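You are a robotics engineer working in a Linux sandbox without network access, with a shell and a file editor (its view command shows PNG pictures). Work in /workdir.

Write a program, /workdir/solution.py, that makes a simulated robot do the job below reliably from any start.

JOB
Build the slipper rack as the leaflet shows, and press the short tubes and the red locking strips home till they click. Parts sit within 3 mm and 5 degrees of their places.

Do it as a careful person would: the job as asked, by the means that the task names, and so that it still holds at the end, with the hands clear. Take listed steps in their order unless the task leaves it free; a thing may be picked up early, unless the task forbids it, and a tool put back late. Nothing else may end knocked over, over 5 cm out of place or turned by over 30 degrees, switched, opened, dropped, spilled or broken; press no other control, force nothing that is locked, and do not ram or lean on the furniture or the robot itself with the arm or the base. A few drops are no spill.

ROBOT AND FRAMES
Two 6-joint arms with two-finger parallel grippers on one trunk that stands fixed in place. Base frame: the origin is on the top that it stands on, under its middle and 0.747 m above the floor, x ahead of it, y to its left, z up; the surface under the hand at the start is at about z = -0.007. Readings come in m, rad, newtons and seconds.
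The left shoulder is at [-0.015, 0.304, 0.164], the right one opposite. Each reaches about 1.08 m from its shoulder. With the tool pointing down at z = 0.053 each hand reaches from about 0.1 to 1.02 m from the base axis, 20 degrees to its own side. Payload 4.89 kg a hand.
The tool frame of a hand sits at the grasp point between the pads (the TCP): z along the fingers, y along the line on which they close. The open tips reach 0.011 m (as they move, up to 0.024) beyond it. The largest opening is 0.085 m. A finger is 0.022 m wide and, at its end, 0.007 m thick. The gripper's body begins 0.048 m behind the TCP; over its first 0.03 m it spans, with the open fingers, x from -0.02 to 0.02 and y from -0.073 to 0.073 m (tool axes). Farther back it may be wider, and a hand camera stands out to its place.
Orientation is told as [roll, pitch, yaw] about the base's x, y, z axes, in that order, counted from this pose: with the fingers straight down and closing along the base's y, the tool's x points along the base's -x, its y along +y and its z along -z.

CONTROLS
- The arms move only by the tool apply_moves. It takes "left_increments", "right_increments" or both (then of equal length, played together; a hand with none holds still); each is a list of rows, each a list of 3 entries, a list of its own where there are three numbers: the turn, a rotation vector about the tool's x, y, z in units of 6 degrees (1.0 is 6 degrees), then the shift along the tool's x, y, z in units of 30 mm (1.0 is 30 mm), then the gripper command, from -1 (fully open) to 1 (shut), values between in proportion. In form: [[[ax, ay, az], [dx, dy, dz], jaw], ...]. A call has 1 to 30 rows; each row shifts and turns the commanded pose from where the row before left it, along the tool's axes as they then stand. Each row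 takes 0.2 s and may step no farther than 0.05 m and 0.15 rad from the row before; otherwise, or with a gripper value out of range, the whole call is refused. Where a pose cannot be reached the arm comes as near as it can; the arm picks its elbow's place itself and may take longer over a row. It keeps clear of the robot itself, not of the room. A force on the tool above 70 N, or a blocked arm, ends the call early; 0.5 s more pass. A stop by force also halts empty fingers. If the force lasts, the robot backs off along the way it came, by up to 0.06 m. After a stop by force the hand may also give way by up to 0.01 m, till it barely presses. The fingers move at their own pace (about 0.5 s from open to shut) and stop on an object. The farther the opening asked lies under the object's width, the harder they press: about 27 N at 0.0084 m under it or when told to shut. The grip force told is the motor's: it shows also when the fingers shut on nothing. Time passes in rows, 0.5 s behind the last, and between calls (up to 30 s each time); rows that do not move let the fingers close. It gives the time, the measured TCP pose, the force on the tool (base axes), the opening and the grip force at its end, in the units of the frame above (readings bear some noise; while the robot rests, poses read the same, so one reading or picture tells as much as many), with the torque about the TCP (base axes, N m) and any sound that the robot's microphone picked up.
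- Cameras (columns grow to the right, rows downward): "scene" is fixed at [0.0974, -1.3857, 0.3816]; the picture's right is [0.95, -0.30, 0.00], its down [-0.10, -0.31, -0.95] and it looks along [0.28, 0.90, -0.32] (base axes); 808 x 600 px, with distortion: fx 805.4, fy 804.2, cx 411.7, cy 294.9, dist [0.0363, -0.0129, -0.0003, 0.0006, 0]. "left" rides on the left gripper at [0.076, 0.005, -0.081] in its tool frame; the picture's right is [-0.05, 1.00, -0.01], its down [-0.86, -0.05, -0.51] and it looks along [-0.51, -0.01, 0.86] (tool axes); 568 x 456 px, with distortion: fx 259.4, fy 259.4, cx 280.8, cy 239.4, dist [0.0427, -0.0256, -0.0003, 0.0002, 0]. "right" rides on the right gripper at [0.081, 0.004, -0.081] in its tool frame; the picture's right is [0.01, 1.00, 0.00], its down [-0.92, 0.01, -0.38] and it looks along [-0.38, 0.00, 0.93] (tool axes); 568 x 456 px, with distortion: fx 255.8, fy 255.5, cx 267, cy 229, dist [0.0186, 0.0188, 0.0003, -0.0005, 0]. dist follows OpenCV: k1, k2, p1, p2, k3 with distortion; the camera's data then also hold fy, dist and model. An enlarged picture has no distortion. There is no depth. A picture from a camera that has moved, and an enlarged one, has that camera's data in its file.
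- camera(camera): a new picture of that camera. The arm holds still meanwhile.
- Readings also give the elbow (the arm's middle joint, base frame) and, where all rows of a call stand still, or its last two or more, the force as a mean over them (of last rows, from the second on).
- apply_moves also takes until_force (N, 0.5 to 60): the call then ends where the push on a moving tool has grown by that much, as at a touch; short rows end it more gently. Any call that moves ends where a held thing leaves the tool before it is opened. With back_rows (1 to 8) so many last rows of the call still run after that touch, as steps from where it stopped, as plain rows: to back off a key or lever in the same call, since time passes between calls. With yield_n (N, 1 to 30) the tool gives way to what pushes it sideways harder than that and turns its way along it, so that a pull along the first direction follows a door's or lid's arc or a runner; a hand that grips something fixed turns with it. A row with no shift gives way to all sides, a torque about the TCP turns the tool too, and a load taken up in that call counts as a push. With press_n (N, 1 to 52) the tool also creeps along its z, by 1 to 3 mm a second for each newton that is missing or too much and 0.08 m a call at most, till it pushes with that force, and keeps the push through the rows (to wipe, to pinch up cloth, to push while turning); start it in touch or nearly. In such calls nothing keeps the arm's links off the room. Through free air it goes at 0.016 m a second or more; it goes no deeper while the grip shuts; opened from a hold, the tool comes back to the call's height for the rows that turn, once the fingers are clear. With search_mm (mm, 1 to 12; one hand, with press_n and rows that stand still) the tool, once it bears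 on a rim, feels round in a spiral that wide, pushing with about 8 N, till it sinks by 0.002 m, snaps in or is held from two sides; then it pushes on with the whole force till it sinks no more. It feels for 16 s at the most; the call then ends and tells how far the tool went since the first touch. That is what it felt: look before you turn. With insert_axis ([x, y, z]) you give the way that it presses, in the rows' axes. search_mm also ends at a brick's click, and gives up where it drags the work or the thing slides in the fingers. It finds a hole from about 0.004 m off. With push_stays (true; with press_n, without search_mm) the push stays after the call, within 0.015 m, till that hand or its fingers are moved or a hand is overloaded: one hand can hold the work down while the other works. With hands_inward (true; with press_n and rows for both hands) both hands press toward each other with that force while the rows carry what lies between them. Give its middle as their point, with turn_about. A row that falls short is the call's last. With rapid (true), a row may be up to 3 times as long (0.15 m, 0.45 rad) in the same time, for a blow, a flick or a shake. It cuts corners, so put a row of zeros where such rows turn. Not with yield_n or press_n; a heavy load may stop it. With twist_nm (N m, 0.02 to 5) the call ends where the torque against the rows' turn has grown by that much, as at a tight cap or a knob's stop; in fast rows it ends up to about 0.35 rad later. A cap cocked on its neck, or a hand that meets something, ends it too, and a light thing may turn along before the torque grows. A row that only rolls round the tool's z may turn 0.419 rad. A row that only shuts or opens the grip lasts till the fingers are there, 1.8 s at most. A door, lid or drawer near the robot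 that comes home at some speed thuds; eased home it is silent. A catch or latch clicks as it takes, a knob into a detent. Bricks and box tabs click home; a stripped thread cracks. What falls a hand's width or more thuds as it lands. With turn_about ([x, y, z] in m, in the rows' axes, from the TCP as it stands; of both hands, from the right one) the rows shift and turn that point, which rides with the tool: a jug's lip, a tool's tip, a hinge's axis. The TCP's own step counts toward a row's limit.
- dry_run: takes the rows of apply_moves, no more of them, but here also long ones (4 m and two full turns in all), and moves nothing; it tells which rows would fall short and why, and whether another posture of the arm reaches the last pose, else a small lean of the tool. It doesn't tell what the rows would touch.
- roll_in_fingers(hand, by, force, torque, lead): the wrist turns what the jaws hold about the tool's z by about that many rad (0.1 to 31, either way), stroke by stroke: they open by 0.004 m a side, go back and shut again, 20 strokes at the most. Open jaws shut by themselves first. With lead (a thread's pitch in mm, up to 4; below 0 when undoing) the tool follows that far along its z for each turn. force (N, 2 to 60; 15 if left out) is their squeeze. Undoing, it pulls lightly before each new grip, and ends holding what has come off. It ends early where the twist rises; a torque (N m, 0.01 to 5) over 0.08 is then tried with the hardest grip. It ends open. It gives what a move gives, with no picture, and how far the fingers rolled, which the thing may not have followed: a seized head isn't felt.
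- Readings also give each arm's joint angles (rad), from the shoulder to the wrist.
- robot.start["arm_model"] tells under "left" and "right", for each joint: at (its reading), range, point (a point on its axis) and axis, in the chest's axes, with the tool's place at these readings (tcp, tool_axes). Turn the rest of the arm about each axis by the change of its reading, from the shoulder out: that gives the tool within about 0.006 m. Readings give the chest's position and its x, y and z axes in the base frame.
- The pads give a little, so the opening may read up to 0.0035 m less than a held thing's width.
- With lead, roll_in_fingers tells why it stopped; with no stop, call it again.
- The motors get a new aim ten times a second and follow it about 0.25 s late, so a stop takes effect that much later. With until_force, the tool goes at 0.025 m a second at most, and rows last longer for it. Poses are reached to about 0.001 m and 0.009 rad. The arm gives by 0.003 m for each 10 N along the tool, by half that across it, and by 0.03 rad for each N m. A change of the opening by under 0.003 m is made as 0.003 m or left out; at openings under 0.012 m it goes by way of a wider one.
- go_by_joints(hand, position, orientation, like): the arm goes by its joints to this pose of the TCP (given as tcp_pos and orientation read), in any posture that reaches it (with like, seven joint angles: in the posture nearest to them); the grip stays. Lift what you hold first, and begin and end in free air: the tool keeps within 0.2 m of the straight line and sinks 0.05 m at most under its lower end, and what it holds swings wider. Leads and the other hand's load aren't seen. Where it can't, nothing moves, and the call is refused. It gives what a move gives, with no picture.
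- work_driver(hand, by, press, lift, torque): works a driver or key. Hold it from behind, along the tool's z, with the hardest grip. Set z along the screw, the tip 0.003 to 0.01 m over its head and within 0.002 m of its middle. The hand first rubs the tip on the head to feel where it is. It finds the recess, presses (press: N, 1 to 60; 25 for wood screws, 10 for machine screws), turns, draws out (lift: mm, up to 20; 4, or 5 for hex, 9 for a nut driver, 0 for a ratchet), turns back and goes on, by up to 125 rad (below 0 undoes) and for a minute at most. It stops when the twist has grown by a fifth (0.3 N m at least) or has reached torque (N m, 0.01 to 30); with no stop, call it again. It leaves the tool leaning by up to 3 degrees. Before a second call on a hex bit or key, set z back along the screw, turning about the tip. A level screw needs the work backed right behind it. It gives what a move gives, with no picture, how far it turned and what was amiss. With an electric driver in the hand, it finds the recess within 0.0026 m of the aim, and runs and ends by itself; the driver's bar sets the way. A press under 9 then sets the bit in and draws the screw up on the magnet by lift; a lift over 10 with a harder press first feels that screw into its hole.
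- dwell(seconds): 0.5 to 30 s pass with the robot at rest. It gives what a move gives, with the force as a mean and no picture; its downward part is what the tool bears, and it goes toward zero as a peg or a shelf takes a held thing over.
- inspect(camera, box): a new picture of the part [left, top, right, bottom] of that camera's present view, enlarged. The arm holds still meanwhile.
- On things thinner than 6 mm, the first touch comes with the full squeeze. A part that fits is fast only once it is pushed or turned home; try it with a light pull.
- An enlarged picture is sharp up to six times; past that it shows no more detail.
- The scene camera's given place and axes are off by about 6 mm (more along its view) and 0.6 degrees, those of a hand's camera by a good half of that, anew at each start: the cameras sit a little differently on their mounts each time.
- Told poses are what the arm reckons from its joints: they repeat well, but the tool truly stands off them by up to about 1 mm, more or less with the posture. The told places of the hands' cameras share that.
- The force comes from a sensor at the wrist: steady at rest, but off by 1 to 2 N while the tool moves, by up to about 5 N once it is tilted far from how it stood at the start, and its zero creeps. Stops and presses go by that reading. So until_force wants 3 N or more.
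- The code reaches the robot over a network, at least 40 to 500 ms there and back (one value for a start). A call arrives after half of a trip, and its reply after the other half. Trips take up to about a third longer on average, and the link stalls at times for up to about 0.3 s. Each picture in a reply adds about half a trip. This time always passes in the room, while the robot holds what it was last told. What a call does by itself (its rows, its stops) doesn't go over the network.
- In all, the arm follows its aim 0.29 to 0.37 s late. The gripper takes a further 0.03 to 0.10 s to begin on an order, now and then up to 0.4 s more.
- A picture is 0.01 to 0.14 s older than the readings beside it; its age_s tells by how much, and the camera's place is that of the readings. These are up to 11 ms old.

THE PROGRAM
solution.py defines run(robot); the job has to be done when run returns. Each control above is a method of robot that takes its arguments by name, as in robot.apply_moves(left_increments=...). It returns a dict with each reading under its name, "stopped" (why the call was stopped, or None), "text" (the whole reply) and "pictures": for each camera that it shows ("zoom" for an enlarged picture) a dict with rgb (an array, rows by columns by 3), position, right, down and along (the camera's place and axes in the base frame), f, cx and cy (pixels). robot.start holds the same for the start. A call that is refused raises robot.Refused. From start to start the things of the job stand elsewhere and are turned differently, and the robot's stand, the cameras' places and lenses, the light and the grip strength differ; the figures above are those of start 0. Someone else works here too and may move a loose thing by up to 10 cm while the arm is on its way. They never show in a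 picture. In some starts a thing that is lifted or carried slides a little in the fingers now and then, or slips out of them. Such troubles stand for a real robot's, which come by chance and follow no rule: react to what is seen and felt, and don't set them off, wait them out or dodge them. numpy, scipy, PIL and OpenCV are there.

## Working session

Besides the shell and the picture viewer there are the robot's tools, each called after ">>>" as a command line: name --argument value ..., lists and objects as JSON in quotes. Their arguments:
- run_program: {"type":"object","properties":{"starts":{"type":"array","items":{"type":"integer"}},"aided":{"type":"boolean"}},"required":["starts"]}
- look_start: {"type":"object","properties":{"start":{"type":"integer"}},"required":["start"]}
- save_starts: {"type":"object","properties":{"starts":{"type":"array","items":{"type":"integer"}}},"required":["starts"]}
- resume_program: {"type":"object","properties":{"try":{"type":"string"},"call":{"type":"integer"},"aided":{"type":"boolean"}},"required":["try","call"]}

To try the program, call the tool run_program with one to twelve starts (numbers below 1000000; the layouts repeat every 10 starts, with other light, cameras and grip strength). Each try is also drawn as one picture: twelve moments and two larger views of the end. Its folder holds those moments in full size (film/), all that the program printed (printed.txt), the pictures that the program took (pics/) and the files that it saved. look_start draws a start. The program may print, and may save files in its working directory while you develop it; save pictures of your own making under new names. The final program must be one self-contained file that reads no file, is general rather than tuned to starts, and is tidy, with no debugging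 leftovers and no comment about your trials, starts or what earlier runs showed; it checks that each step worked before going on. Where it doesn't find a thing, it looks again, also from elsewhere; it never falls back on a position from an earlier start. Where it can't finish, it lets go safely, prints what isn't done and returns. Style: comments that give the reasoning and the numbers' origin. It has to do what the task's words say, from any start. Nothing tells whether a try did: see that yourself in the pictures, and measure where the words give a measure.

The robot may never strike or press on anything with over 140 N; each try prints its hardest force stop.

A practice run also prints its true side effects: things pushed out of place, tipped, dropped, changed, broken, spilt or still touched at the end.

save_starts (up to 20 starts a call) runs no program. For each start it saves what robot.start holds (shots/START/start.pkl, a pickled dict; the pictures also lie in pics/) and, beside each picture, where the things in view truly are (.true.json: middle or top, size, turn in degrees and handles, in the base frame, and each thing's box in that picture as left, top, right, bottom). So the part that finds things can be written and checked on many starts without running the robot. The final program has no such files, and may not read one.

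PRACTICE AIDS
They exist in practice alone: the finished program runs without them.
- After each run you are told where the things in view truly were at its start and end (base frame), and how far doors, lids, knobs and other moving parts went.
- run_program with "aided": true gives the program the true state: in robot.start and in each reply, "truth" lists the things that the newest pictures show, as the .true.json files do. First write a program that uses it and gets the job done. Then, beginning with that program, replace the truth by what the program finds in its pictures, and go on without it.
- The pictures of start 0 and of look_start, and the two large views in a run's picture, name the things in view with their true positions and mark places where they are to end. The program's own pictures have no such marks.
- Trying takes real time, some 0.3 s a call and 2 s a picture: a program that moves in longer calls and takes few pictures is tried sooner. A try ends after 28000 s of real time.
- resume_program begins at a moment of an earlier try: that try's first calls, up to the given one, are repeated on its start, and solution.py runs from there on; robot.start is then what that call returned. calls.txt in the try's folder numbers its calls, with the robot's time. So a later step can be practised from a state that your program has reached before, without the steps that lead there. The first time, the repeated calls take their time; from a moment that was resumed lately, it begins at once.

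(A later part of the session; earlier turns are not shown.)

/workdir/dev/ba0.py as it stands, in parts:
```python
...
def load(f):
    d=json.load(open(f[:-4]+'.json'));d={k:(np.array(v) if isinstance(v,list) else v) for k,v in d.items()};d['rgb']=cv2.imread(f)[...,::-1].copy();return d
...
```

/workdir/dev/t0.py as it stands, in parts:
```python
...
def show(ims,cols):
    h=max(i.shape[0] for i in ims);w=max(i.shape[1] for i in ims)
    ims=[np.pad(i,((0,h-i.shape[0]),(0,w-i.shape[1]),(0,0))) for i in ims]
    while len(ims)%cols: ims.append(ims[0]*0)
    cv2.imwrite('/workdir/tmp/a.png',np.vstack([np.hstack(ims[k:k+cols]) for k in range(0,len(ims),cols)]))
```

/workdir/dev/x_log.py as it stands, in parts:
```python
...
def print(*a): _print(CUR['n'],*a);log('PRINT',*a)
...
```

```bash
cd /workdir && cat dev/p1.py
```

```text
"""Builds the slipper rack with the right arm and its hand camera.

Steps, in the leaflet's order: four short tubes ("posts") into the base, two side bars onto them
with the notches inward, five long tubes into the notches, two red strips onto the bars' pins.

The rack stands so near the right arm that the arm's shoulder housing sweeps through it. So the
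base is first slid outward, and every grasp and path is checked against a model of arm and parts.
Things are found by fitting their edges to pictures. Lengths are in metres, angles in radians, and
poses are 4 x 4 matrices in the base frame.
"""
import itertools

import cv2
import numpy as np
from scipy.spatial.transform import Rotation

# ---------------------------------------------------------------------------------------- frames

X, Y, Z = np.eye(3)


def shift(x=0.0, y=0.0, z=0.0):
    pose = np.eye(4)
    pose[:3, 3] = x, y, z
    return pose


def nudge(step):
    """Pose(s) from six numbers each: a shift and a rotation vector."""
    step = np.asarray(step, float)
    pose = np.zeros(step.shape[:-1] + (4, 4))
    pose[..., :3, :3] = Rotation.from_rotvec(step[..., 3:].reshape(-1, 3)).as_matrix().reshape(
        step.shape[:-1] + (3, 3))
    pose[..., :3, 3] = step[..., :3]
    pose[..., 3, 3] = 1
    return pose


def nudges(*values):
    """Poses from all combinations of the values given for each of the six numbers."""
    return nudge(np.reshape(np.meshgrid(*values), (6, -1)).T)


def turn(axis, angle):
    return nudge([0, 0, 0, *(axis * angle)])


def flat(x, y, z, yaw):
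    return nudge([x, y, z, 0, 0, yaw])


def inv(pose):
    return np.linalg.inv(pose)


def apply(pose, points):
    """Points (m x 3) carried by one pose, or by each of a stack of poses."""
    return points @ np.swapaxes(pose[..., :3, :3], -1, -2) + pose[..., None, :3, 3]


def offset(start, end):
    """The six numbers that nudge one pose into another, in the first one's axes."""
    step = inv(start) @ end
    return np.r_[step[:3, 3], Rotation.from_matrix(step[:3, :3]).as_rotvec()]


def raised(pose, height):
    return shift(z=height) @ pose


def yaw_of(pose):
    return np.arctan2(pose[1, 0], pose[0, 0])


def length(vectors):
    return np.linalg.norm(vectors, axis=-1)


def unit(vectors):
    return vectors / (length(vectors)[..., None] + 1e-12)


def spread(half, step):
    """Values from -half to half, zero among them."""
    return np.arange(-round(half / step), round(half / step) + 1) * step


DOWN = turn(Y, np.pi)           # the tool's axes at orientation [0, 0, 0]
UPRIGHT = turn(Y, -np.pi / 2)   # stands a part's x axis up
HALF_TURN = turn(Z, np.pi)


def tool_pose(reply, side):
    pose = shift(*reply[f"{side}_tcp_pos"])
    pose[:3, :3] = Rotation.from_euler("xyz", reply[f"{side}_orientation"]).as_matrix()
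    return pose @ DOWN


def camera_pose(picture):
    pose = shift(*picture["position"])
    pose[:3, :3] = Rotation.from_matrix(np.c_[picture["right"], picture["down"], picture["along"]]).as_matrix()
    return pose


# ----------------------------------------------------------------------------------------- parts
# Sizes of a kit of scale 1, measured in rectified close-ups; the scale of the kit at hand is found
# with the camera. A part's x axis runs along it. Tubes have their origin in the middle, all else
# under the middle. The base's slats run along its y; a bar's notches open toward its -y.

SOCKET_X, SOCKET_Y, SOCKET_TOP, SOCKET_R, BORE_R = 0.095, 0.138, 0.040, 0.013, 0.0082
SLAT_PITCH, SLAT_HALF, SLAT_TOP, RAIL_HALF, RAIL_TOP = 0.036, 0.009, 0.0294, 0.008, 0.0314
POST_HALF, POST_R, POST_SEAT = 0.070, 0.008, 0.014
BAR_HALF, BAR_BODY, BAR_TOP, BAR_SEAT, PIN = 0.013, 0.084, 0.034, 0.136, 0.006
NOTCH_PITCH, NOTCH_HALF, NOTCH_WALL, NOTCH_DEPTH = 0.034, 0.0066, 0.005, 0.013
TUBE_HALF, TUBE_R, CHAMFER = 0.1422, 0.006, 0.001
STRIP_HALF, STRIP_TOP = 0.108, 0.012
REST_X, REST_Y, REST_TOP, REST_PITCH = 0.090, 0.100, 0.018, 0.042
HOLDER_X, HOLDER_Y, HOLDER_TOP, HOLDER_PITCH, HOLDER_FLOOR = 0.092, 0.019, 0.026, 0.046, 0.005
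LEAFLET_HALF, LEAFLET_SLOPE, LEAFLET_LEAN, LEAFLET_DEPTH = 0.210, 0.297, 0.47, 0.19   # A3, whatever the kit's scale

WIDTH = {"post": 2 * POST_R, "tube": 2 * TUBE_R, "bar": 2 * BAR_HALF, "strip": 2 * BAR_HALF,
         "base": 2 * SLAT_HALF}
RODS = {"post": (POST_HALF, POST_R), "tube": (TUBE_HALF, TUBE_R)}
CHANNEL = {"post": "steel", "tube": "steel", "base": "white", "bar": "white"}
CORNERS = list(itertools.product((1, -1), repeat=2))

# Each kind's bulk as rounded boxes: (middle, half sizes, rounding added all round).
BULK = {
    "base": [((0, 0, RAIL_TOP / 2), (2 * SLAT_PITCH + SLAT_HALF, SOCKET_Y + RAIL_HALF, RAIL_TOP / 2), 0)]
    + [((a * SOCKET_X, b * SOCKET_Y, SOCKET_TOP / 2), (0.007, 0.007, SOCKET_TOP / 2 - 0.006), 0.006)
       for a, b in CORNERS],
    "post": [((0, 0, 0), (POST_HALF - POST_R, 0, 0), POST_R)],
    "tube": [((0, 0, 0), (TUBE_HALF - TUBE_R, 0, 0), TUBE_R)],
    "bar": [((0, 0, BAR_TOP / 2), (STRIP_HALF - 0.006, BAR_HALF - 0.006, BAR_TOP / 2 - 0.006), 0.006)],
    "strip": [((0, 0, STRIP_TOP / 2), (STRIP_HALF, BAR_HALF, STRIP_TOP / 2), 0)],
    "rest": [((0, 0, 0.002), (REST_X, REST_Y, 0.002), 0)]
    + [((a * (REST_X - 0.01), 0, REST_TOP / 2), (0.01, REST_Y, REST_TOP / 2), 0) for a in (1, -1)],
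    "holder": [((0, 0, HOLDER_TOP / 2), (HOLDER_X, HOLDER_Y, HOLDER_TOP / 2), 0)],
}
LEAFLET_FACE = turn(Y, LEAFLET_LEAN)   # from the middle of its foot: x into the sheet, z up along it


class Thing:
    """A thing on the bench, where it was last seen."""

    def __init__(self, kind, pose, scale, on=None, channel=None):
        self.kind, self.pose, self.scale = kind, pose, scale
        self.on = on                                          # the thing that it stands in and moves with
        self.channel = channel or CHANNEL.get(kind, "red")   # of a view, in which its edges are sought

    def at(self, pose, channel=None):
        return Thing(self.kind, pose, self.scale, channel=channel or self.channel)

    def boxes(self):
        """(pose, half sizes, rounding) of each box of its bulk."""
        if self.kind == "leaflet":   # and the room's wall, which can't be nearer than the back of its stand
            wall = max((self.pose @ shift(LEAFLET_DEPTH, y))[0, 3] for y in (LEAFLET_HALF, -LEAFLET_HALF))
            return [(self.pose @ LEAFLET_FACE @ shift(0.05, 0, LEAFLET_SLOPE / 2),
                     np.array([0.05, LEAFLET_HALF, LEAFLET_SLOPE / 2]), 0.0), (shift(wall + 2), np.full(3, 2.0), 0.0)]
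        k = self.scale
        return [(self.pose @ shift(*np.multiply(middle, k)), np.multiply(half, k), rounding * k)
                for middle, half, rounding in BULK[self.kind]]

    def distance(self, points):
        """How far points lie from its bulk; below zero inside it."""
        least = np.inf
        for pose, half, rounding in self.boxes():
            out = np.abs((points - pose[:3, 3]) @ pose[:3, :3]) - half
            least = np.minimum(least, length(np.maximum(out, 0)) + np.minimum(out.max(-1), 0) - rounding)
        return least

    def ends(self):
        """The two ends of a part's middle line."""
        pose, half, rounding = self.boxes()[0]
        return apply(pose, np.outer((-1, 1), X) * (half[0] + rounding))

    def balls(self):
        """Its bulk as balls (x, y, z, radius) 12 mm apart at most, so that no tube fits between."""
        balls = []
        for pose, half, rounding in self.boxes():
            grid = np.array(list(itertools.product(
                *[np.linspace(-h, h, int(np.ceil(h / 0.006)) + 1) for h in half])))
            grid = grid[(np.abs(grid) > half - 1e-9).sum(1) >= 2]   # the edges are enough
            balls.append(np.c_[apply(pose, grid), np.full(len(grid), rounding)])
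        return np.vstack(balls)


def gaps(middles, radii, things):
    """The gap between each ball and the nearest of the things, 0.1 at most."""
    return np.min([np.full(middles.shape[:-1], 0.1)] + [thing.distance(middles) - radii for thing in things], 0)


def rack_parts(base):
    """The parts in their places on the base, in building order. Those far away and on the right come
    first, as the others would be in the way of the shoulder housing, which swings in from the left."""
    k, top = base.scale, BAR_SEAT + BAR_TOP

    def part(kind, x, y, z, attitude=np.eye(4)):
        return Thing(kind, base.pose @ shift(x * k, y * k, z * k) @ attitude, k, base)

    return ([part("post", a * SOCKET_X, b * SOCKET_Y, POST_SEAT + POST_HALF, UPRIGHT) for a, b in CORNERS]
            + [part("bar", 0, -SOCKET_Y, BAR_SEAT, HALF_TURN), part("bar", 0, SOCKET_Y, BAR_SEAT)]
            + [part("tube", i * NOTCH_PITCH, 0, top - NOTCH_DEPTH + TUBE_R, turn(Z, np.pi / 2))
               for i in range(2, -3, -1)]
            + [part("strip", 0, b * SOCKET_Y, top) for b in (-1, 1)])


# ------------------------------------------------------------------------------------- the arm
# Link lengths from robot.start["arm_model"]; the radii of the housings as seen in the pictures.

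UPPER_ARM, FOREARM, WRIST_LINK, HAND_LENGTH, SIDESTEP = 0.425, 0.392, 0.100, 0.242, 0.134
HOUSING_END, HOUSING_R = 0.158, 0.061
TIP, PALM = 0.024, 0.048   # nearly shut fingers end this far beyond the TCP; the palm lies behind it


def hand_balls(opening):
    """Fingers, linkage, body and camera as balls in the tool's frame."""
    pad = opening / 2
    side = [(x, pad + 0.004, z, 0.004) for x in (-0.007, 0.007) for z in (TIP - 0.004, 0.01, 0, -0.01)]
    side += [(0, pad + 0.007, TIP - 0.012, 0.007), (0, pad + 0.009, -0.004, 0.009)]
    side += [(0, pad + 0.014, -0.026, 0.016), (0, pad / 2 + 0.04, -0.05, 0.02), (0, 0.054, -0.075, 0.02)]
    return np.array(side + [(x, -y, z, r) for x, y, z, r in side]
                    + [(0, 0, -0.078, 0.03), (0, 0, -0.11, 0.042), (0, 0, -0.15, 0.042),
                       (0, 0, -0.19, 0.042), (0.085, 0, -0.092, 0.027)])


class Arm:
    """Kinematics of the right arm, elbow up and wrist down, for stacks of tool poses.

    A pose is told by its "stance": heading of the arm, reach and height of the wrist from the
    shoulder, slope of the wrist link, and the last two joints. Moving evenly from one stance to
    another swings the shoulder housing through no more than the angle between them.
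    """

    def __init__(self, start):
        self.shoulder = np.add(start["chest position"], start["arm_model"]["right"]["point"][0])
        self.camera = inv(tool_pose(start, "right")) @ camera_pose(start["pictures"]["right"])
        # Learnt from pictures: how far the readings of joints 2 to 5 are off, the step from the
        # camera's told pose to its true one, and the tint that it gives to white and grey things.
        self.zeros, self.mount, self.cast = np.zeros(4), np.eye(4), 0.0

    @staticmethod
    def _axes(heading):
        ahead = np.outer(np.cos(heading), X) + np.outer(np.sin(heading), Y)
        return ahead, np.cross(Z, ahead)

    def stances(self, poses):
        tool_x, tool_y, tool_z, tcp = np.moveaxis(np.asarray(poses)[:, :3], 2, 0)
        wrist = tcp - HAND_LENGTH * tool_z - self.shoulder
        reach = np.sqrt(np.maximum(length(wrist[:, :2]) ** 2 - SIDESTEP ** 2, 0))
        heading = np.arctan2(wrist[:, 1], wrist[:, 0]) - np.arctan2(SIDESTEP, reach)
        ahead, aside = self._axes(heading)
        link = unit(np.cross(tool_z, aside))
        return np.c_[heading, reach, wrist[:, 2], np.arctan2(link[:, 2], (link * ahead).sum(1)),
                     np.arccos(np.clip((tool_z * aside).sum(1), -1, 1)),
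                     np.arctan2((tool_y * link).sum(1), -(tool_x * link).sum(1))]

    def _wrist(self, stances):
        ahead, aside = self._axes(stances[:, 0])
        link = np.cos(stances[:, 3:4]) * ahead + np.sin(stances[:, 3:4]) * Z
        return self.shoulder + SIDESTEP * aside + stances[:, 1:2] * ahead + stances[:, 2:3] * Z, link

    def poses(self, stances):
        aside = self._axes(stances[:, 0])[1]
        wrist, link = self._wrist(stances)
        tool_z = np.cos(stances[:, 4:5]) * aside + np.sin(stances[:, 4:5]) * np.cross(aside, link)
        tool_x = -np.cos(stances[:, 5:]) * link - np.sin(stances[:, 5:]) * np.cross(tool_z, link)
        poses = np.tile(np.eye(4), (len(stances), 1, 1))
        poses[:, :3] = np.stack([tool_x, np.cross(tool_z, tool_x), tool_z, wrist + HAND_LENGTH * tool_z], 2)
        return poses

    @staticmethod
    def _fold(stances):
        """The distance that upper arm and forearm span, and the upper arm's lean from the vertical."""
        reach, height, slope = stances.T[1:4]
        out, up = reach - WRIST_LINK * np.cos(slope), height - WRIST_LINK * np.sin(slope)
        span = np.hypot(out, up)
        cosine = (UPPER_ARM ** 2 + span ** 2 - FOREARM ** 2) / (2 * UPPER_ARM * span)
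        return span, np.arctan2(out, up) - np.arccos(np.clip(cosine, -1, 1))

    def correct(self, poses, sign):
        """The true poses for told ones (sign 1), or the told poses for true ones (sign -1)."""
        stances, zeros = self.stances(poses), sign * self.zeros
        heading, reach, height, slope, bend, roll = stances.T
        # The links as complex numbers in the arm's plane.
        upper, link = UPPER_ARM * 1j / np.exp(1j * self._fold(stances)[1]), WRIST_LINK * np.exp(1j * slope)
        wrist = np.c_[upper, reach + 1j * height - upper - link, link] @ np.exp(1j * zeros[:3].cumsum())
        return self.poses(np.c_[heading, wrist.real, wrist.imag, slope + zeros[:3].sum(), bend + zeros[3], roll])

    def room(self, poses, opening, things, floor, load=np.zeros((0, 4))):
        """The least gap of arm, hand and load (balls in the tool's frame) to the things, the bench
        and the arm itself over all poses; below zero if a pose is out of reach. Gaps of fingers and
        load count fourfold, as their places are known that much better."""
        poses = np.asarray(poses)
        stances = self.stances(poses)
        (heading, reach, _, _, bend, roll), (span, lean) = stances.T, self._fold(stances)
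        # Under 0.16 the forearm meets the shoulder; the last joint ends at 3.05 rad.
        if (reach.min() < 0.06 or span.min() < 0.162 or span.max() > 0.79 or np.abs(roll).max() > 2.98
                or np.abs(bend - np.pi / 2).max() > 1.25 or lean.min() < -1.45):
            return -1.0
        ahead, aside = self._axes(heading)
        wrist, link = self._wrist(stances)
        root = self.shoulder + SIDESTEP * aside
        upper = UPPER_ARM * (np.sin(lean)[:, None] * ahead + np.cos(lean)[:, None] * Z)
        knee = wrist - WRIST_LINK * link
        trunk = [(self.shoulder + 0 * aside, self.shoulder + HOUSING_END * aside, HOUSING_R),
                 (root, root + upper, 0.055),
                 (self.shoulder + 0 * aside, self.shoulder * [1, 1, 0] + 0 * aside, 0.07)]
        starts, ends, radii = map(np.array, zip(
            trunk[1], (wrist, knee, 0.048), (knee, knee - SIDESTEP * aside, 0.048),
            (knee - SIDESTEP * aside, self.shoulder + upper, 0.045)))
        limbs = np.linspace(starts, ends, 7)
        # The housing has to swing here from the left, where it is out of everything's way.
        housing = self.shoulder + HOUSING_END * self._axes(np.linspace(0, heading.min(), 24))[1]
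        least = min(gaps(limbs, radii[:, None], things).min(), gaps(housing, HOUSING_R, things).min(),
                    (limbs[..., 2] - radii[:, None]).min() - floor)
        balls = np.vstack([hand_balls(opening), load])
        middles, radii = apply(poses, balls[:, :3]), balls[:, 3]
        bulky = radii >= 0.02
        free = np.minimum(gaps(middles, radii, things), middles[..., 2] - radii - floor + 0.003 * ~bulky)
        least = min(least, (free * np.where(bulky, 1, 4)).min())
        for a, b, radius in trunk:
            rel, axis = middles - a[:, None], (b - a)[:, None]
            along = np.clip((rel * axis).sum(2) / (axis * axis).sum(2), 0, 1)
            # The controller keeps the hand 12 mm from the arm, as dry_run shows.
            least = min(least, (length(rel - along[..., None] * axis) - radius - radii - 0.012 * bulky).min())
        return least
```

```bash
cd /workdir && cat dev/x_log.py dev/x_drop.py tmp/x_k.py tmp/x_stop.py dev/resume.py dev/s.py dev/ed.py dev/build.sh; ls runs | tail -30; cat runs/028_start106/printed.txt; ls runs/028_start106
```

```text
# ---- dev hooks
import pickle, time, traceback, sys
np.set_printoptions(precision=4, suppress=True, linewidth=200)
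LOG=[];QUIET=[];FINDS=[];FITS=[];PICS={};STATE={};CUR={'n':0,'B':None,'truth':None}
def log(*a): LOG.append('%3d '%CUR['n']+' '.join(str(x) for x in a))
def mm(v): return '['+' '.join('%.1f'%(x*1000) for x in np.ravel(v))+']'
TN={'bar':'side bar','strip':'locking strip','holder':'tube holder','rest':'tube rest','tube':'long tube','post':'short tube','leaflet':'leaflet','base':'slipper rack base'}
def terr(th):
    c=[t for t in CUR['truth'] or [] if t['name']==TN[th.kind]]
    if not c: return ''
    p=apply(th.pose,np.array([{'base':(0,0,.02),'bar':(0,0,.02),'strip':(0,0,.006),'holder':(0,0,.013),'rest':(0,0,.009),'leaflet':(.0965/th.scale,0,.1325/th.scale)}.get(th.kind,(0,0,0))])*th.scale)[0]
    t=min(c,key=lambda t:length(p-t['centre']));return 'TRUE-ERR '+mm(p-t['centre'])+(' tilt %s'%t['tilt'] if t.get('tilt') and th.kind!='tube' else ' dz %.0f'%(1000*np.diff(t['foot_top_z'])[0]) if th.kind=='tube' else '')
class Spy:
    def __init__(s,r): s.r=r;s.start=r.start;s.Refused=r.Refused
    def __getattr__(s,name):
        f=getattr(s.r,name)
        def g(**k):
            CUR['n']+=1
            if CUR['n']>1400: raise RuntimeError('call cap')
            r=f(**k)
            if name in('camera','inspect'): CUR['truth']=r.get('truth')
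            if name=='dry_run' and 'right hand would fall short' in r: log('DRY',str(r['right hand would fall short'])[:150])
            if name=='apply_moves':
                h=[t for t in r['text'].splitlines() if t.startswith('heard') or 'leant' in t]
                if h or r['stopped'] or 'until_force' in k: log('  mv',mm(r['right_tcp_pos']),'F',np.round(r['right_wrist_force'],1),'T',np.round(r['right_ft_torque'],2),'w',mm(r['right_grip_width']),h or '',(r['stopped'] or '').replace('stopped in row','row').replace('(right hand)','').replace('the force on the tool changed','F')[:(20 if 'force on' in (r['stopped'] or '') else 200)])
            return r
        return g
_vi=View.__init__
def _v(self,picture,opening,arm):
    _vi(self,picture,opening,arm);self.n=CUR['n'];PICS[self.n]=(self.told,float(opening))
View.__init__=_v
_fit=fit
def fit(views,thing,freedom,others=(),*a,**k):
    p=thing.pose;r=_fit(views,thing,freedom,others,*a,**k);who=sys._getframe(1).f_code.co_name
    if who!='sightings':
        if not QUIET: log('  fit',who,thing.kind,r.round(2),mm(offset(p,thing.pose)),terr(thing),'prior '+terr(thing.at(p))[9:] if who=='gauge' else '')
        FITS.append(dict(share=r,n=[v.n for v in views],who=who,kind=thing.kind,k=thing.scale,before=p,after=thing.pose,mount=views[0].arm.mount,zeros=views[0].arm.zeros,shoulder=views[0].arm.shoulder,freedom=freedom,others=[(o.kind,o.pose) for o in others]))
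    return r
def snapshot(B):
    ix=lambda t:None if t is None else B.things.index(t)
    d={k:v for k,v in B.__dict__.items() if k not in('robot','hand','arm','mount','things','base','load','fallen')}
    return dict(d=pickle.loads(pickle.dumps(d)),things=[{**t.__dict__,'on':ix(t.on)} for t in B.things],load=ix(B.load),fallen=B.fallen and (ix(B.fallen[0]),B.fallen[1]),mount=B.arm.mount,zeros=B.arm.zeros,cast=B.arm.cast,hand={k:v for k,v in B.hand.__dict__.items() if k not in('robot','reply','correct')},shoulder=B.arm.shoulder,camera=B.arm.camera,reply={k:v for k,v in B.hand.reply.items() if k not in('pictures','truth')})
def wrap(cls,name,quiet=False):
    f=getattr(cls,name)
    def g(self,*a,**k):
        CUR['B']=self
        if name in('build_in','free_hand'): STATE[CUR['n']]=snapshot(self)
        d=' '.join(x.kind if isinstance(x,Thing) else x if isinstance(x,str) else mm(x[:3,3]) if getattr(x,'shape',0)==(4,4) else '' for x in a)
        p=a[0].pose if a and isinstance(a[0],Thing) else None
        if not quiet: log('>',name,d)
        r=f(self,*a,**k)
        if name=='plan': log('  hold',mm(r[0][:3,3]),'stance',self.arm.stances([a[0].pose@r[1]@r[0],a[1]@r[2]@r[0]]).round(2).tolist())
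        elif name=='locate': log('  locate',d,r,mm(offset(p,a[0].pose)),terr(a[0]))
        elif name=='take_stock': log('  stock',r,[(t.kind,mm(t.pose[:2,3])) for t in self.things if t.on is None],'k %.4f'%self.base.scale,mm(self.floor),'zeros',mm(self.arm.zeros),'mount',mm(offset(np.eye(4),self.arm.mount)))
        elif r is False or r is np.False_: log('  FAILED',name,d)
        return r
    setattr(cls,name,g)
for _n in ('push_leaflet','make_room','build_in','set_in','press_on'): wrap(Builder,_n)
for _n in ('plan','locate','travel','take_stock','track','free_hand'): wrap(Builder,_n,True)
_ho=Builder.height_over
def ho(self,g):
    r=_ho(self,g);log('  over',self.load.kind,mm(r));return r
Builder.height_over=ho
_gauge=Builder.gauge
def gauge(self,part,view):
    p=part.pose;QUIET.append(1);r=_gauge(self,part,view);QUIET.pop()
    log('  gauge' if self.load else '  seat',part.kind,r,FITS[-1]['share'].round(2),mm(offset(p,part.pose)),terr(part));return r
Builder.gauge=gauge
_lk=Builder.likeness;MARKS=[]
def lk(self,trial,views,others):
    QUIET.append(1);r=_lk(self,trial,views,others);QUIET.pop();MARKS.append((views[0].n,r,FITS[-1]['share'].round(2),mm(trial.pose[:3,3]),terr(trial)));return r
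Builder.likeness=lk
_fp=Builder.find_part
def fp(self,part,views,window,guesses):
    MARKS.clear();FINDS.append(dict(n=[v.n for v in views],window=window,guesses=guesses,part=self.things.index(part),state=snapshot(self),truth=CUR['truth']))
    log('  truly',[(mm(t['centre']),t.get('tilt')) for t in CUR['truth'] or [] if t['name']==TN[part.kind] and all(length(o.pose[:2,3]-t['centre'][:2])>.005 for o in self.every(part.kind) if o is not part)])
    r=_fp(self,part,views,window,guesses)
    log('  find',part.kind,r,' | '.join('%.2f %s'%(x[1],x[3]) for x in sorted([m for m in MARKS if m[0]==views[0].n],key=lambda m:-m[1])[:4]))
    for m in MARKS:
        if m[0]!=views[0].n: log('    close %d %.2f %s %s %s'%m)
    return r
Builder.find_part=fp
_print=print
def print(*a): _print(CUR['n'],*a);log('PRINT',*a)
_run=run
def run(robot):
    t=time.time()
    try: _run(Spy(robot))
    except Exception: print(traceback.format_exc())
    finally:
        open('log.txt','w').write('\n'.join(LOG)+'\n');pickle.dump(dict(finds=FINDS,fits=FITS,pics=PICS,state=STATE),open('log.pkl','wb'));print('calls',CUR['n'],'real %.0fs'%(time.time()-t))

# ---- dev: let go of each part once during the lift
SIDE=.002;_si=Builder.set_in;DROPPED=[];DROPKINDS=globals().get('DROPKINDS',('post','bar','tube','strip'))
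def si(self,slot):
    p=self.load
    if p not in DROPPED and p.kind in DROPKINDS:
        DROPPED.append(p);rng=np.random.default_rng(int(abs(self.floor)*1e8)+len(DROPPED));h=rng.uniform(-.025,.06)
        log('  INDUCED DROP',p.kind,mm(h+.045));a=rng.uniform(0,7);self.hand.go(shift(SIDE*np.cos(a),SIDE*np.sin(a),h)@self.hand.aim,rest=0)
        self.hand.opening=WIDTH[p.kind]+.004;self.hand.send([raised(self.hand.aim,z) for z in (.01,.02,.03,.04)]);self.hand.open_to(0)
    return _si(self,slot)
Builder.set_in=si
DROPKINDS=('bar','tube','strip')

_bi=Builder.build_in
def bi(self,part,slot):
    r=_bi(self,part,slot);raise Missing('dev stop')
Builder.build_in=bi
# resume.py run call  -> builds solution.py that goes on from the saved state
import pickle,sys,os,base64
L=pickle.load(open(f'/workdir/runs/{sys.argv[1]}/log.pkl','rb'))
if len(sys.argv)<3: print(list(L['state']));sys.exit()
n=int(sys.argv[2])
open('/workdir/tmp/x_res.py','w').write(f'''
import base64
_S=pickle.loads(base64.b64decode({base64.b64encode(pickle.dumps(L['state'][n]))!r}));CUR['n']={n}
def _init(self,robot):
    self.__dict__.update(_S['d']);self.robot=robot;self.hand=Hand.__new__(Hand);self.hand.__dict__.update(_S['hand']);self.hand.robot=robot
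    self.hand.reply=_S.get('reply') or robot.start
    self.arm=Arm.__new__(Arm);self.arm.shoulder=_S['shoulder'];self.arm.camera=_S['d']['camera'] if 'camera' in _S['d'] else _S['camera']
    self.arm.mount=_S['mount'];self.arm.zeros=_S.get('zeros',np.zeros(4));self.hand.correct=self.arm.correct;self.arm.cast=_S.get('cast',.03);self.things=[object.__new__(Clutter if t['kind']=='clutter' else Thing) for t in _S['things']]
    for t,d in zip(self.things,_S['things']): t.channel=CHANNEL.get(d['kind'],'red');t.__dict__.update(d);t.on=None if d['on'] is None else self.things[d['on']]
    self.fallen=None if _S.get('fallen') is None else (self.things[_S['fallen'][0]],_S['fallen'][1]);self.base=self.things[0];self.load=None if _S['load'] is None else self.things[_S['load']]
    if 'right_tcp_pos' not in self.hand.reply: self.hand.send([self.hand.aim])
_init0=Builder.__init__
Builder.__init__=_init;Builder.survey=lambda self:None
def park_left(robot): pass
''')
os.system('/workdir/dev/build.sh dev/x_log.py tmp/x_res.py '+' '.join(sys.argv[3:]))
# offline: load a saved state as a Builder
import pickle,sys,time
for _f in ('p1','p2','p3','p3b','p4'): exec(open(f'/workdir/dev/{_f}.py').read())
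np.set_printoptions(precision=3,suppress=True,linewidth=200)
SHOULDER=list(pickle.load(open('/workdir/runs/019_start34/log.pkl','rb'))['state'].values())[0]['shoulder']
def mm(v): return '['+' '.join('%.1f'%(x*1000) for x in np.ravel(v))+']'
def state(run,n=None):
    L=pickle.load(open(f'/workdir/runs/{run}/log.pkl','rb'));S=n if isinstance(n,dict) else L['state'][n or min(L['state'])]
    B=Builder.__new__(Builder);B.__dict__.update(S['d']);B.arm=Arm.__new__(Arm);B.arm.shoulder=S['shoulder'];B.arm.camera=S['camera'];B.arm.mount=S['mount'];B.arm.zeros=S.get('zeros',np.zeros(4));B.arm.cast=S.get('cast',.03)
    B.hand=Hand.__new__(Hand);B.hand.__dict__.update(S['hand']);B.hand.reply=S.get('reply')
    B.things=[object.__new__(Clutter if t['kind']=='clutter' else Thing) for t in S['things']]
    for t,d in zip(B.things,S['things']): t.channel=CHANNEL.get(d['kind'],'red');t.__dict__.update(d);t.on=None if d['on'] is None else B.things[d['on']]
    B.base=B.things[0];B.load=None;B.L=L;return B
def topview(B,extra=(),sc=500):
    im=np.full((int(1.3*sc),int(.85*sc),3),255,np.uint8);P=lambda p:(int((p[0]+.1)*sc),int((.2-p[1])*sc))
    for t,c in [(t,(0,0,0)) for t in B.things]+[(t,(0,0,255)) for t in extra]:
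        if t.kind=='clutter':
            for i,j in zip(*np.nonzero(t.map==0)): cv2.circle(im,P(t.pose[:2,3]+(i*.01,j*.01)),2,(0,160,255),-1)
        for pose,half,r in t.boxes():
            if half.max()>1: half=half*[1,.3,1]
            q=apply(pose,np.array(list(itertools.product((1,-1),repeat=3)))*(half+r));cv2.polylines(im,[cv2.convexHull(np.int32([P(p) for p in q]))],True,c)
    cv2.circle(im,P(B.arm.shoulder),int(.221*sc),(255,0,0));cv2.circle(im,P(B.arm.shoulder),int(.07*sc),(255,0,0));return im
class F:
    def __init__(s,n): s.n='/workdir/dev/'+n;s.t=open(s.n).read()
    def sub(s,a,b):
        assert a in s.t,a
        s.t=s.t.replace(a,b);return s.save()
    def between(s,a,b,new):
        i=s.t.index(a);j=s.t.index(b,i) if b else len(s.t);s.t=s.t[:i]+new+s.t[j:];return s.save()
    def save(s): open(s.n,'w').write(s.t);return s
p1,p2,p3,p3b,p4,xl=map(F,('p1.py','p2.py','p3.py','p3b.py','p4.py','x_log.py'))
#!/bin/bash
# build.sh [extra dev file]
cd /workdir; cat dev/p1.py dev/p2.py dev/p3.py dev/p3b.py dev/p4.py > solution.py
for f in "$@"; do cat $f >> solution.py; done
python3 -B -c "import runpy;runpy.run_path(\"solution.py\")" && python3 dev/lint.py
019_start38
019_start39
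019_start42
020_start38
020_start42
021_start41
021_start44
022_start44
022_start52
022_start57
022_start58
023_start41
023_start43
024_start43
025_start43
026_start41
026_start43
027_start43
028_start100
028_start101
028_start102
028_start103
028_start104
028_start105
028_start106
028_start107
028_start108
028_start109
029_start100
029_start106
Trying again: a part slipped out of the fingers.
Trying again: a part slipped out of the fingers.
Trying again: a tube doesn't lie in its place.
Trying again: no grasp of a base is within reach.
Trying again: a tube was not where it had been.
Trying again: no grasp of a tube is within reach.
Trying again: no grasp of a tube is within reach.
Trying again: no grasp of a tube is within reach.
Giving up: no grasp of a tube is within reach.
Not built in: tube, strip, strip.
calls.txt
film
film.png
pics
printed.txt
solution.py
```

```bash
cd /workdir && sed -n 255,345p runs/028_start106/calls.txt | cut -c1-210; ls runs/028_start106/pics | wc -l; ls runs/028_start106/film
```

```text
255 483.5 s camera
256 487.3 s apply_moves
257 488.5 s apply_moves
258 490.6 s apply_moves
259 490.7 s dry_run
260 497.5 s apply_moves
261 497.5 s camera
262 497.7 s inspect
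263 502.4 s apply_moves
264 503.6 s apply_moves
265 506.1 s apply_moves
266 506.2 s camera
267 506.4 s inspect
268 507.9 s dry_run
269 508.0 s dry_run
270 508.1 s dry_run
271 513.9 s apply_moves
272 513.9 s camera
273 517.8 s apply_moves
274 518.9 s apply_moves
275 520.6 s apply_moves
276 520.7 s dry_run
277 525.8 s apply_moves
278 525.9 s camera
279 526.0 s inspect
280 526.2 s dry_run
281 528.9 s apply_moves
282 529.0 s camera
283 529.1 s inspect
284 529.3 s dry_run
285 532.0 s apply_moves
286 532.1 s camera
287 532.2 s inspect
288 535.1 s dry_run
289 537.5 s apply_moves
290 537.6 s camera
291 537.7 s inspect
292 537.8 s dry_run
293 540.6 s apply_moves
294 540.7 s camera
295 540.8 s inspect
296 541.0 s dry_run
297 543.7 s apply_moves
298 543.8 s camera
299 543.9 s inspect
300 545.5 s dry_run
301 545.5 s dry_run
302 545.6 s dry_run
303 552.4 s apply_moves
304 556.6 s apply_moves
305 556.6 s camera
306 560.5 s apply_moves
307 561.6 s apply_moves
308 563.8 s apply_moves
309 563.9 s dry_run
310 570.6 s apply_moves
311 571.6 s apply_moves
312 571.6 s camera
313 571.8 s inspect
314 572.0 s dry_run
315 578.8 s apply_moves
316 581.9 s apply_moves
317 582.0 s camera
318 582.1 s inspect
319 582.2 s dry_run
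320 585.2 s apply_moves
321 585.3 s camera
322 585.4 s inspect
323 585.6 s dry_run
324 588.7 s apply_moves
325 588.8 s camera
326 588.9 s inspect
327 589.6 s dry_run
328 596.4 s apply_moves
329 599.7 s apply_moves
330 599.8 s camera
331 599.9 s inspect
332 600.1 s dry_run
333 602.0 s apply_moves
334 602.1 s camera
335 602.2 s inspect
336 606.9 s apply_moves
337 608.0 s apply_moves
338 610.6 s apply_moves
339 610.6 s camera
340 610.8 s inspect
341 613.3 s apply_moves
342 613.4 s dry_run
343 619.2 s apply_moves
344 621.3 s apply_moves
345 623.7 s apply_moves
344
00_0s.png
01_40s.png
02_86s.png
03_115s.png
04_143s.png
05_186s.png
06_260s.png
07_322s.png
08_403s.png
09_502s.png
10_663s.png
11_787s.png
```

View /workdir/runs/028_start106/film.png

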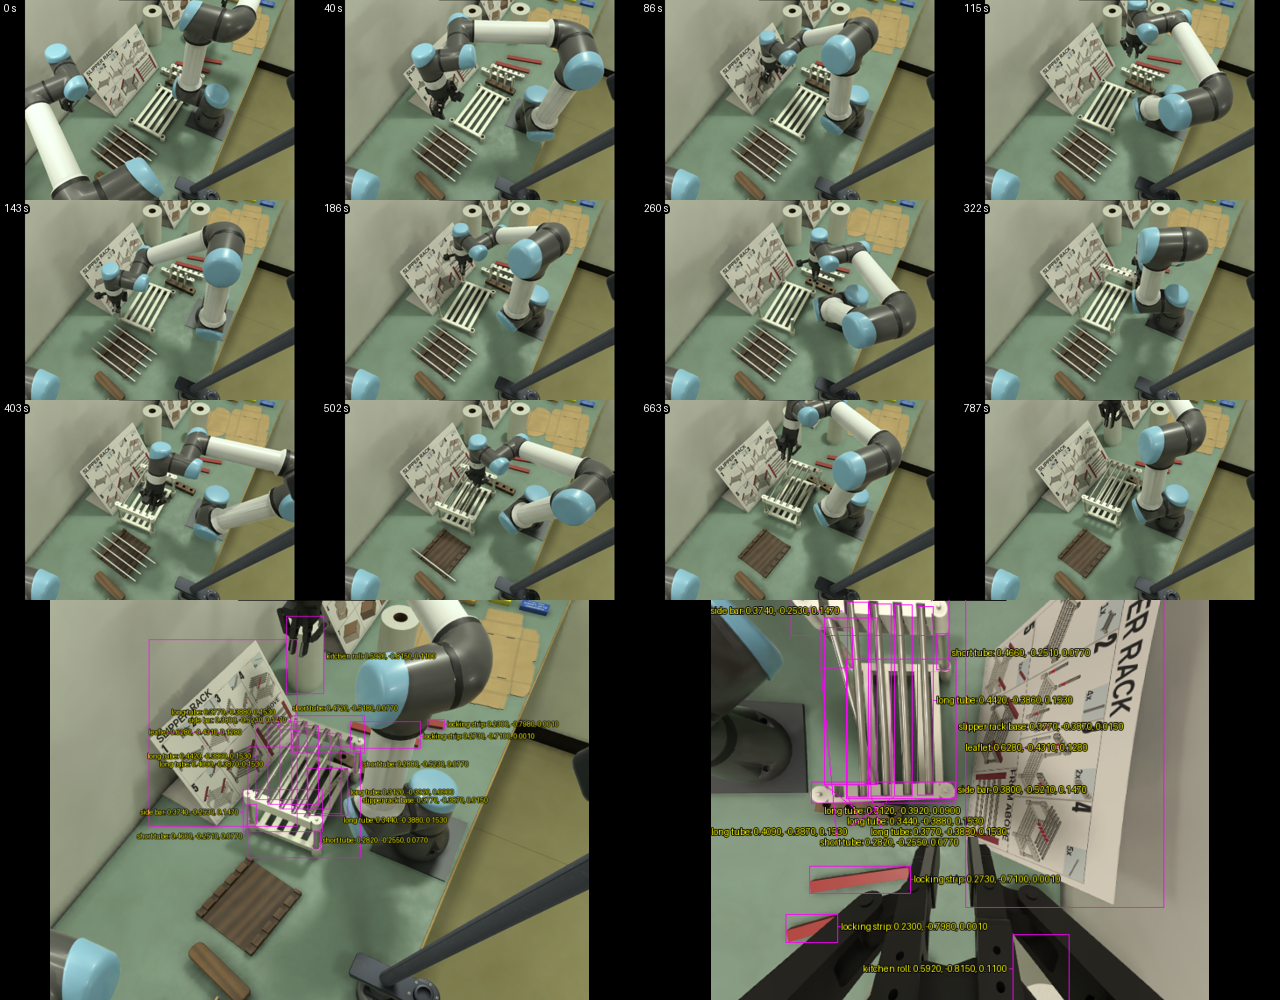

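```bash
cd /workdir && python3 - <<'E'
import re,os,cv2,numpy as np,json
calls=[l.split() for l in open('runs/028_start106/calls.txt')]
pc=[int(c[0]) for c in calls if len(c)>3 and c[3] in('camera','inspect')]
fs=sorted(f for f in os.listdir('runs/028_start106/pics') if f.endswith('.png'))
print(len(pc),len(fs),fs[:6],fs[-3:])
fs=fs[3:]
m=dict(zip(pc,fs))
ims=[]
for n in (266,305,312,313,330,331,334,335,339,340):
    im=cv2.imread('runs/028_start106/pics/'+m[n]);j=json.load(open('runs/028_start106/pics/'+m[n][:-4]+'.json'));print(n,m[n],im.shape,j.get('position'))
    im=cv2.resize(im,(568,456));cv2.putText(im,str(n),(5,25),0,.8,(0,0,255),2);ims.append(im)
ims+= [ims[0]*0]*2
cv2.imwrite('tmp/a.png',np.vstack([np.hstack(ims[i:i+4]) for i in range(0,12,4)]))
E
```

```text
169 172 ['000_left.png', '000_right.png', '000_scene.png', '006_right.png', '010_right.png', '013_right.png'] ['553_zoom.png', '556_right.png', '557_zoom.png']
266 304_right.png (456, 568, 3) [0.3503, -0.4747, 0.3247]
305 344_right.png (456, 568, 3) [0.5117, -0.0008, 0.1866]
312 352_right.png (456, 568, 3) [0.3202, -0.4749, 0.286]
313 353_zoom.png (453, 568, 3) [0.3202, -0.4749, 0.2861]
330 371_right.png (456, 568, 3) [0.3099, -0.5261, 0.2847]
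331 372_zoom.png (453, 568, 3) [0.3099, -0.5261, 0.2847]
334 375_right.png (456, 568, 3) [0.3119, -0.5375, 0.2853]
335 376_zoom.png (453, 568, 3) [0.3119, -0.5375, 0.2853]
339 380_right.png (456, 568, 3) [0.3138, -0.5444, 0.3191]
340 381_zoom.png (453, 568, 3) [0.3138, -0.5444, 0.3191]
```

View /workdir/tmp/a.png

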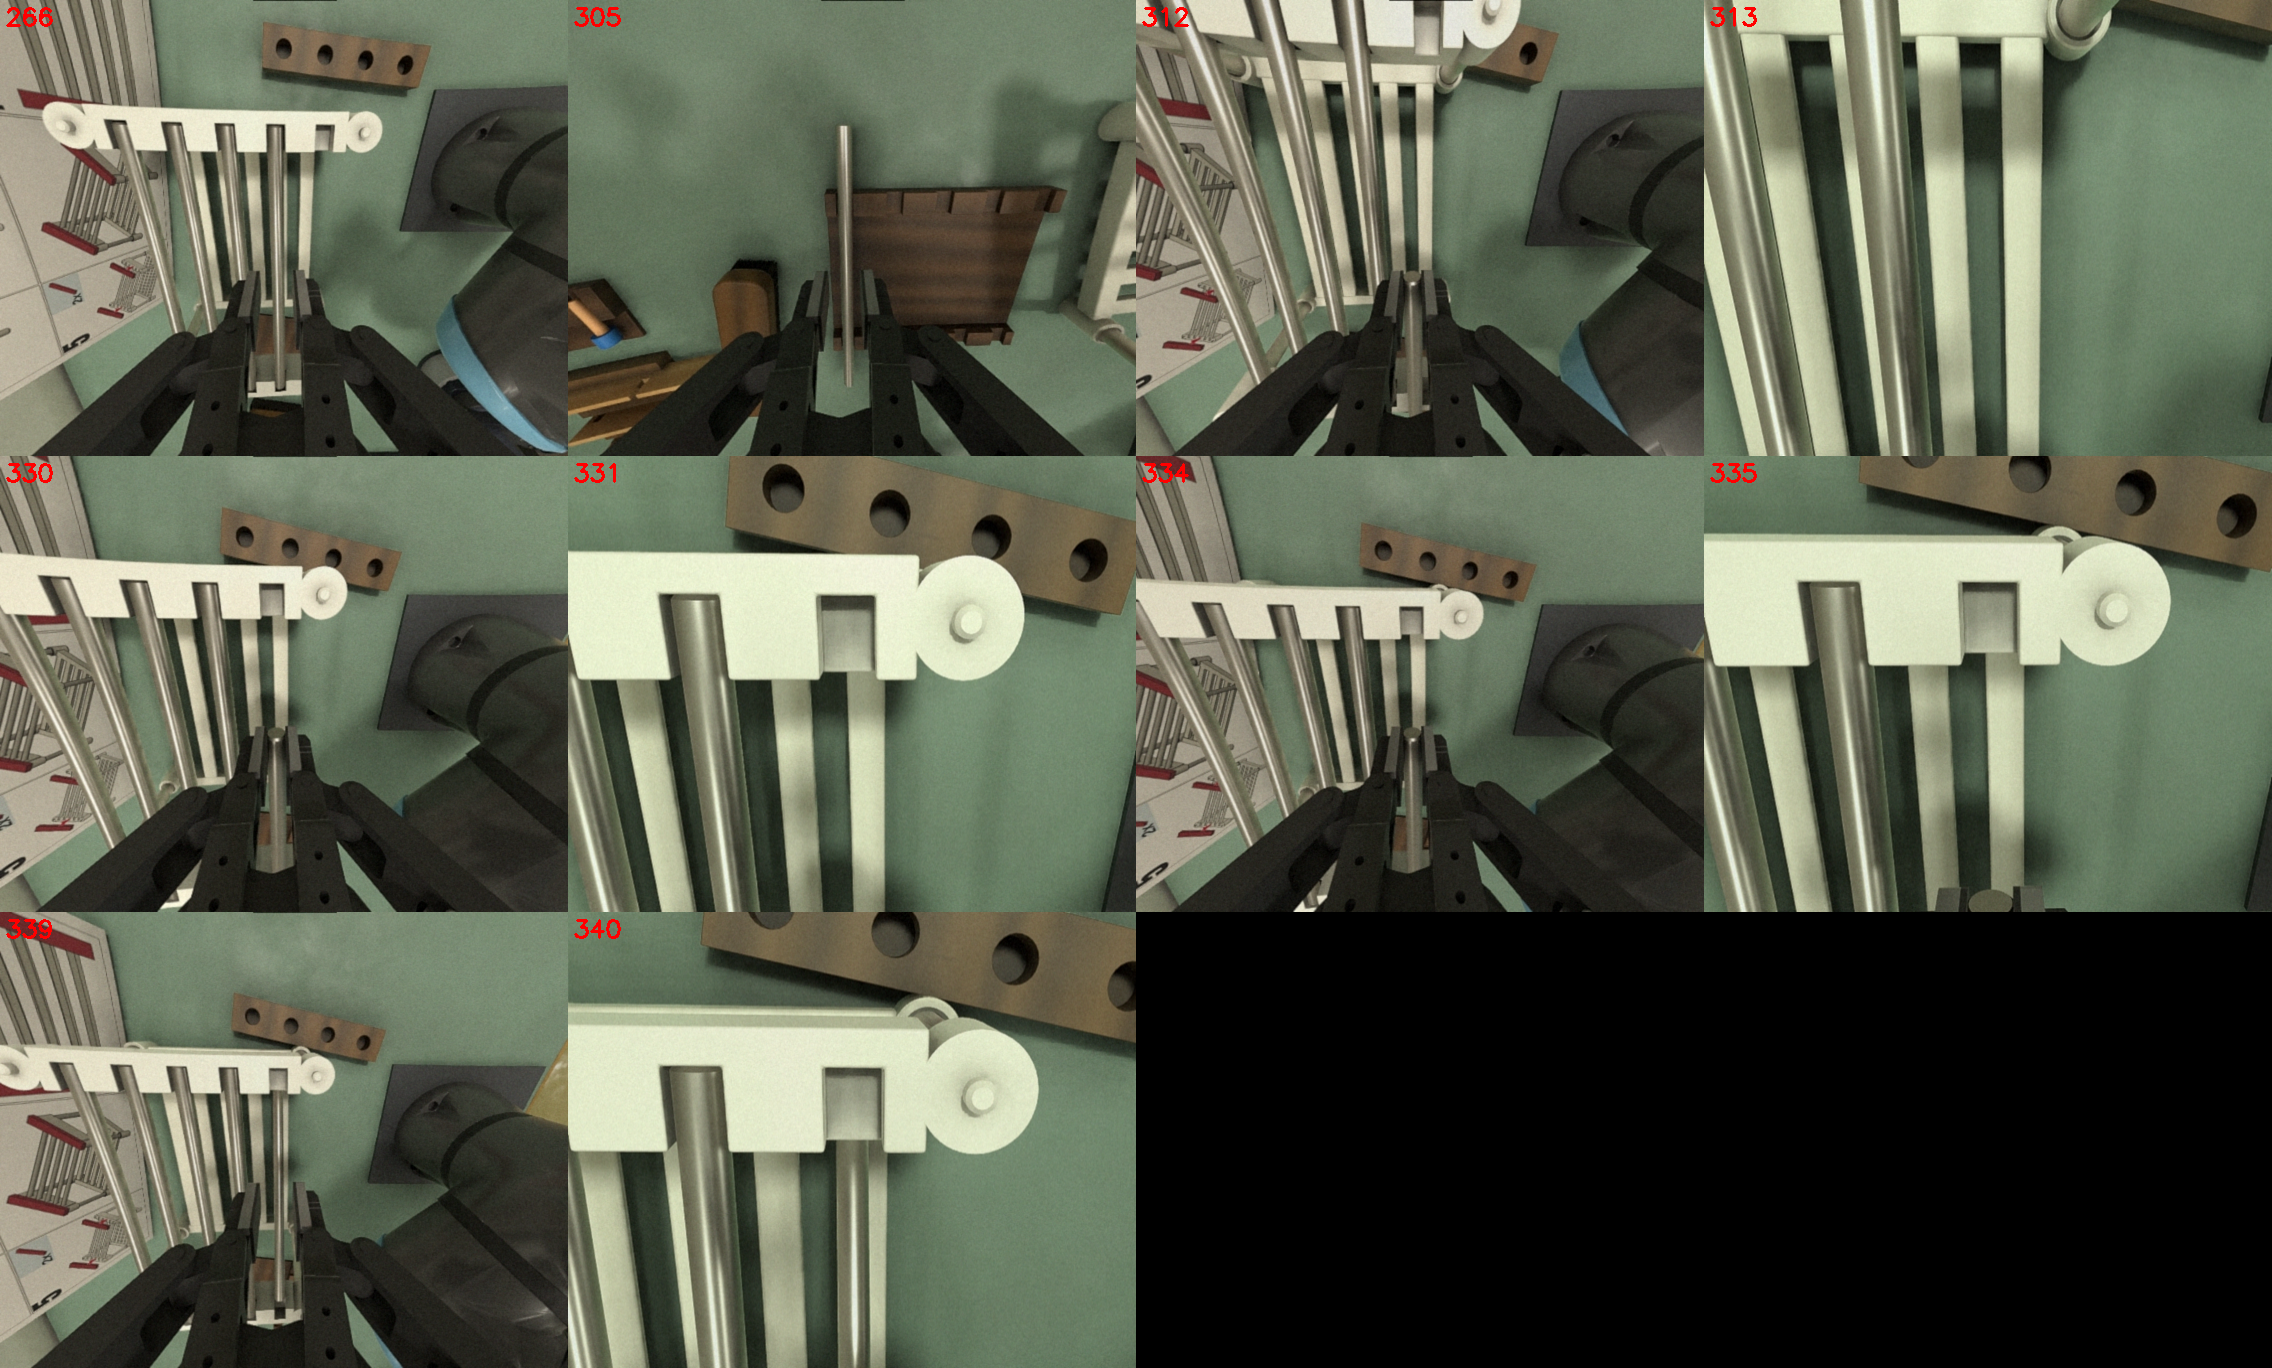

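```bash
cd /workdir && cat > solution.py <<'E'
def run(robot):
    s=robot.start
    print({k:s.get(k) for k in ('right_tcp_pos','right_orientation','right_wrist_force','right_ft_torque','right_grip_width','stopped')})
    print([t for t in s.get('text','').splitlines() if 'heard' in t or 'leant' in t])
    seen={}
    for c in ('right','scene','left'):
        for t in robot.camera(camera=c).get('truth',[]):
            if t['name'] in('long tube','slipper rack base'): seen[str([round(x,2) for x in t['centre']])]=t
    for t in seen.values(): print(t['name'],t['centre'],t.get('foot_top_z'),t.get('yaw',t.get('turn')),t.get('tilt'))
E
```

```text
(no output)
```

>>> resume_program --try "028_start106" --call 308 --aided true

```text
start 106: the program ran to its end; ended at 564 s after 3 calls; force stops 0; side effects: rack rail is still touched; picture: runs/030_start106/film.png
truly, at the start (base frame, m): slipper rack base middle [0.307, -0.337, 0.015], turned -96.0 degrees; side bar middle [0.324, -0.601, 0.015], turned -91.0 degrees; side bar middle [0.283, -0.653, 0.015], turned -89.0 degrees; long tube middle [0.382, 0.03, 0.012], turned 169.0 degrees; long tube middle [0.374, -0.01, 0.012], turned 169.0 degrees; long tube middle [0.366, -0.052, 0.012], turned 169.0 degrees; long tube middle [0.359, -0.09, 0.012], turned 169.0 degrees; long tube middle [0.351, -0.13, 0.012], turned 169.0 degrees; short tube middle [0.213, -0.535, 0.068], turned -134.0 degrees; short tube middle [0.257, -0.539, 0.068], turned 93.0 degrees; short tube middle [0.302, -0.543, 0.068], turned -131.0 degrees; short tube middle [0.346, -0.547, 0.068], turned -134.0 degrees; locking strip middle [0.273, -0.71, 0.001], turned -84.0 degrees; locking strip middle [0.23,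 -0.798, 0.001], turned -78.0 degrees; kitchen roll middle [0.351, -0.953, 0.11], turned 29.0 degrees; tube rest middle [0.366, -0.051, 0.004], turned -101.0 degrees
truly, at the end (base frame, m): slipper rack base middle [0.384, -0.337, 0.015], turned -89.0 degrees; side bar middle [0.383, -0.203, 0.147], turned -89.0 degrees; side bar middle [0.386, -0.471, 0.147], turned 91.0 degrees; long tube middle [0.38, 0.027, 0.057], turned 170.0 degrees; long tube middle [0.352, -0.338, 0.153], turned 91.0 degrees; long tube middle [0.384, -0.338, 0.153], turned -89.0 degrees; long tube middle [0.418, -0.337, 0.154], turned 91.0 degrees; short tube middle [0.291, -0.205, 0.077], turned 123.0 degrees; short tube middle [0.294, -0.472, 0.077], turned 74.0 degrees; locking strip middle [0.23, -0.798, 0.001], turned -78.0 degrees; tube rest middle [0.366, -0.053, 0.004], turned -100.0 degrees; shine brush middle [0.338, 0.127, 0.016], turned -16.0 degrees; peg middle [0.389, 0.255, 0.007], turned -91.0 degrees; peg rest middle [0.392, 0.281, 0.002], turned -91.0 degrees; long divider middle [0.314, 0.28, 0.015], turned -91.0 degrees; peg middle [0.391, 0.307, 0.007], turned -91.0 degrees
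truly, parts that move: brown mailer left lid wing turns from 90 (shut) to 0 (open) degrees: 0 at the start, 0 to 0 on the way, 0 at the end
{'right_tcp_pos': [0.4308, 0.0174, 0.0738], 'right_orientation': [-0.002, 0.009, 2.959], 'right_wrist_force': [0.4, 0.6, -1.0], 'right_ft_torque': [-0.08, 0.01, 0.0], 'right_grip_width': 0.0112, 'stopped': None}
[]
slipper rack base [0.384, -0.337, 0.015] [-0.005, 0.034] -89.0 0
long tube [0.38, 0.027, 0.057] [0.05, 0.065] 170.0 11
long tube [0.352, -0.338, 0.153] [0.147, 0.16] 91.0 11
long tube [0.384, -0.338, 0.153] [0.147, 0.16] -89.0 11
long tube [0.418, -0.337, 0.154] [0.147, 0.16] 91.0 12
long tube [0.45, -0.336, 0.154] [0.147, 0.16] -89.0 11
```

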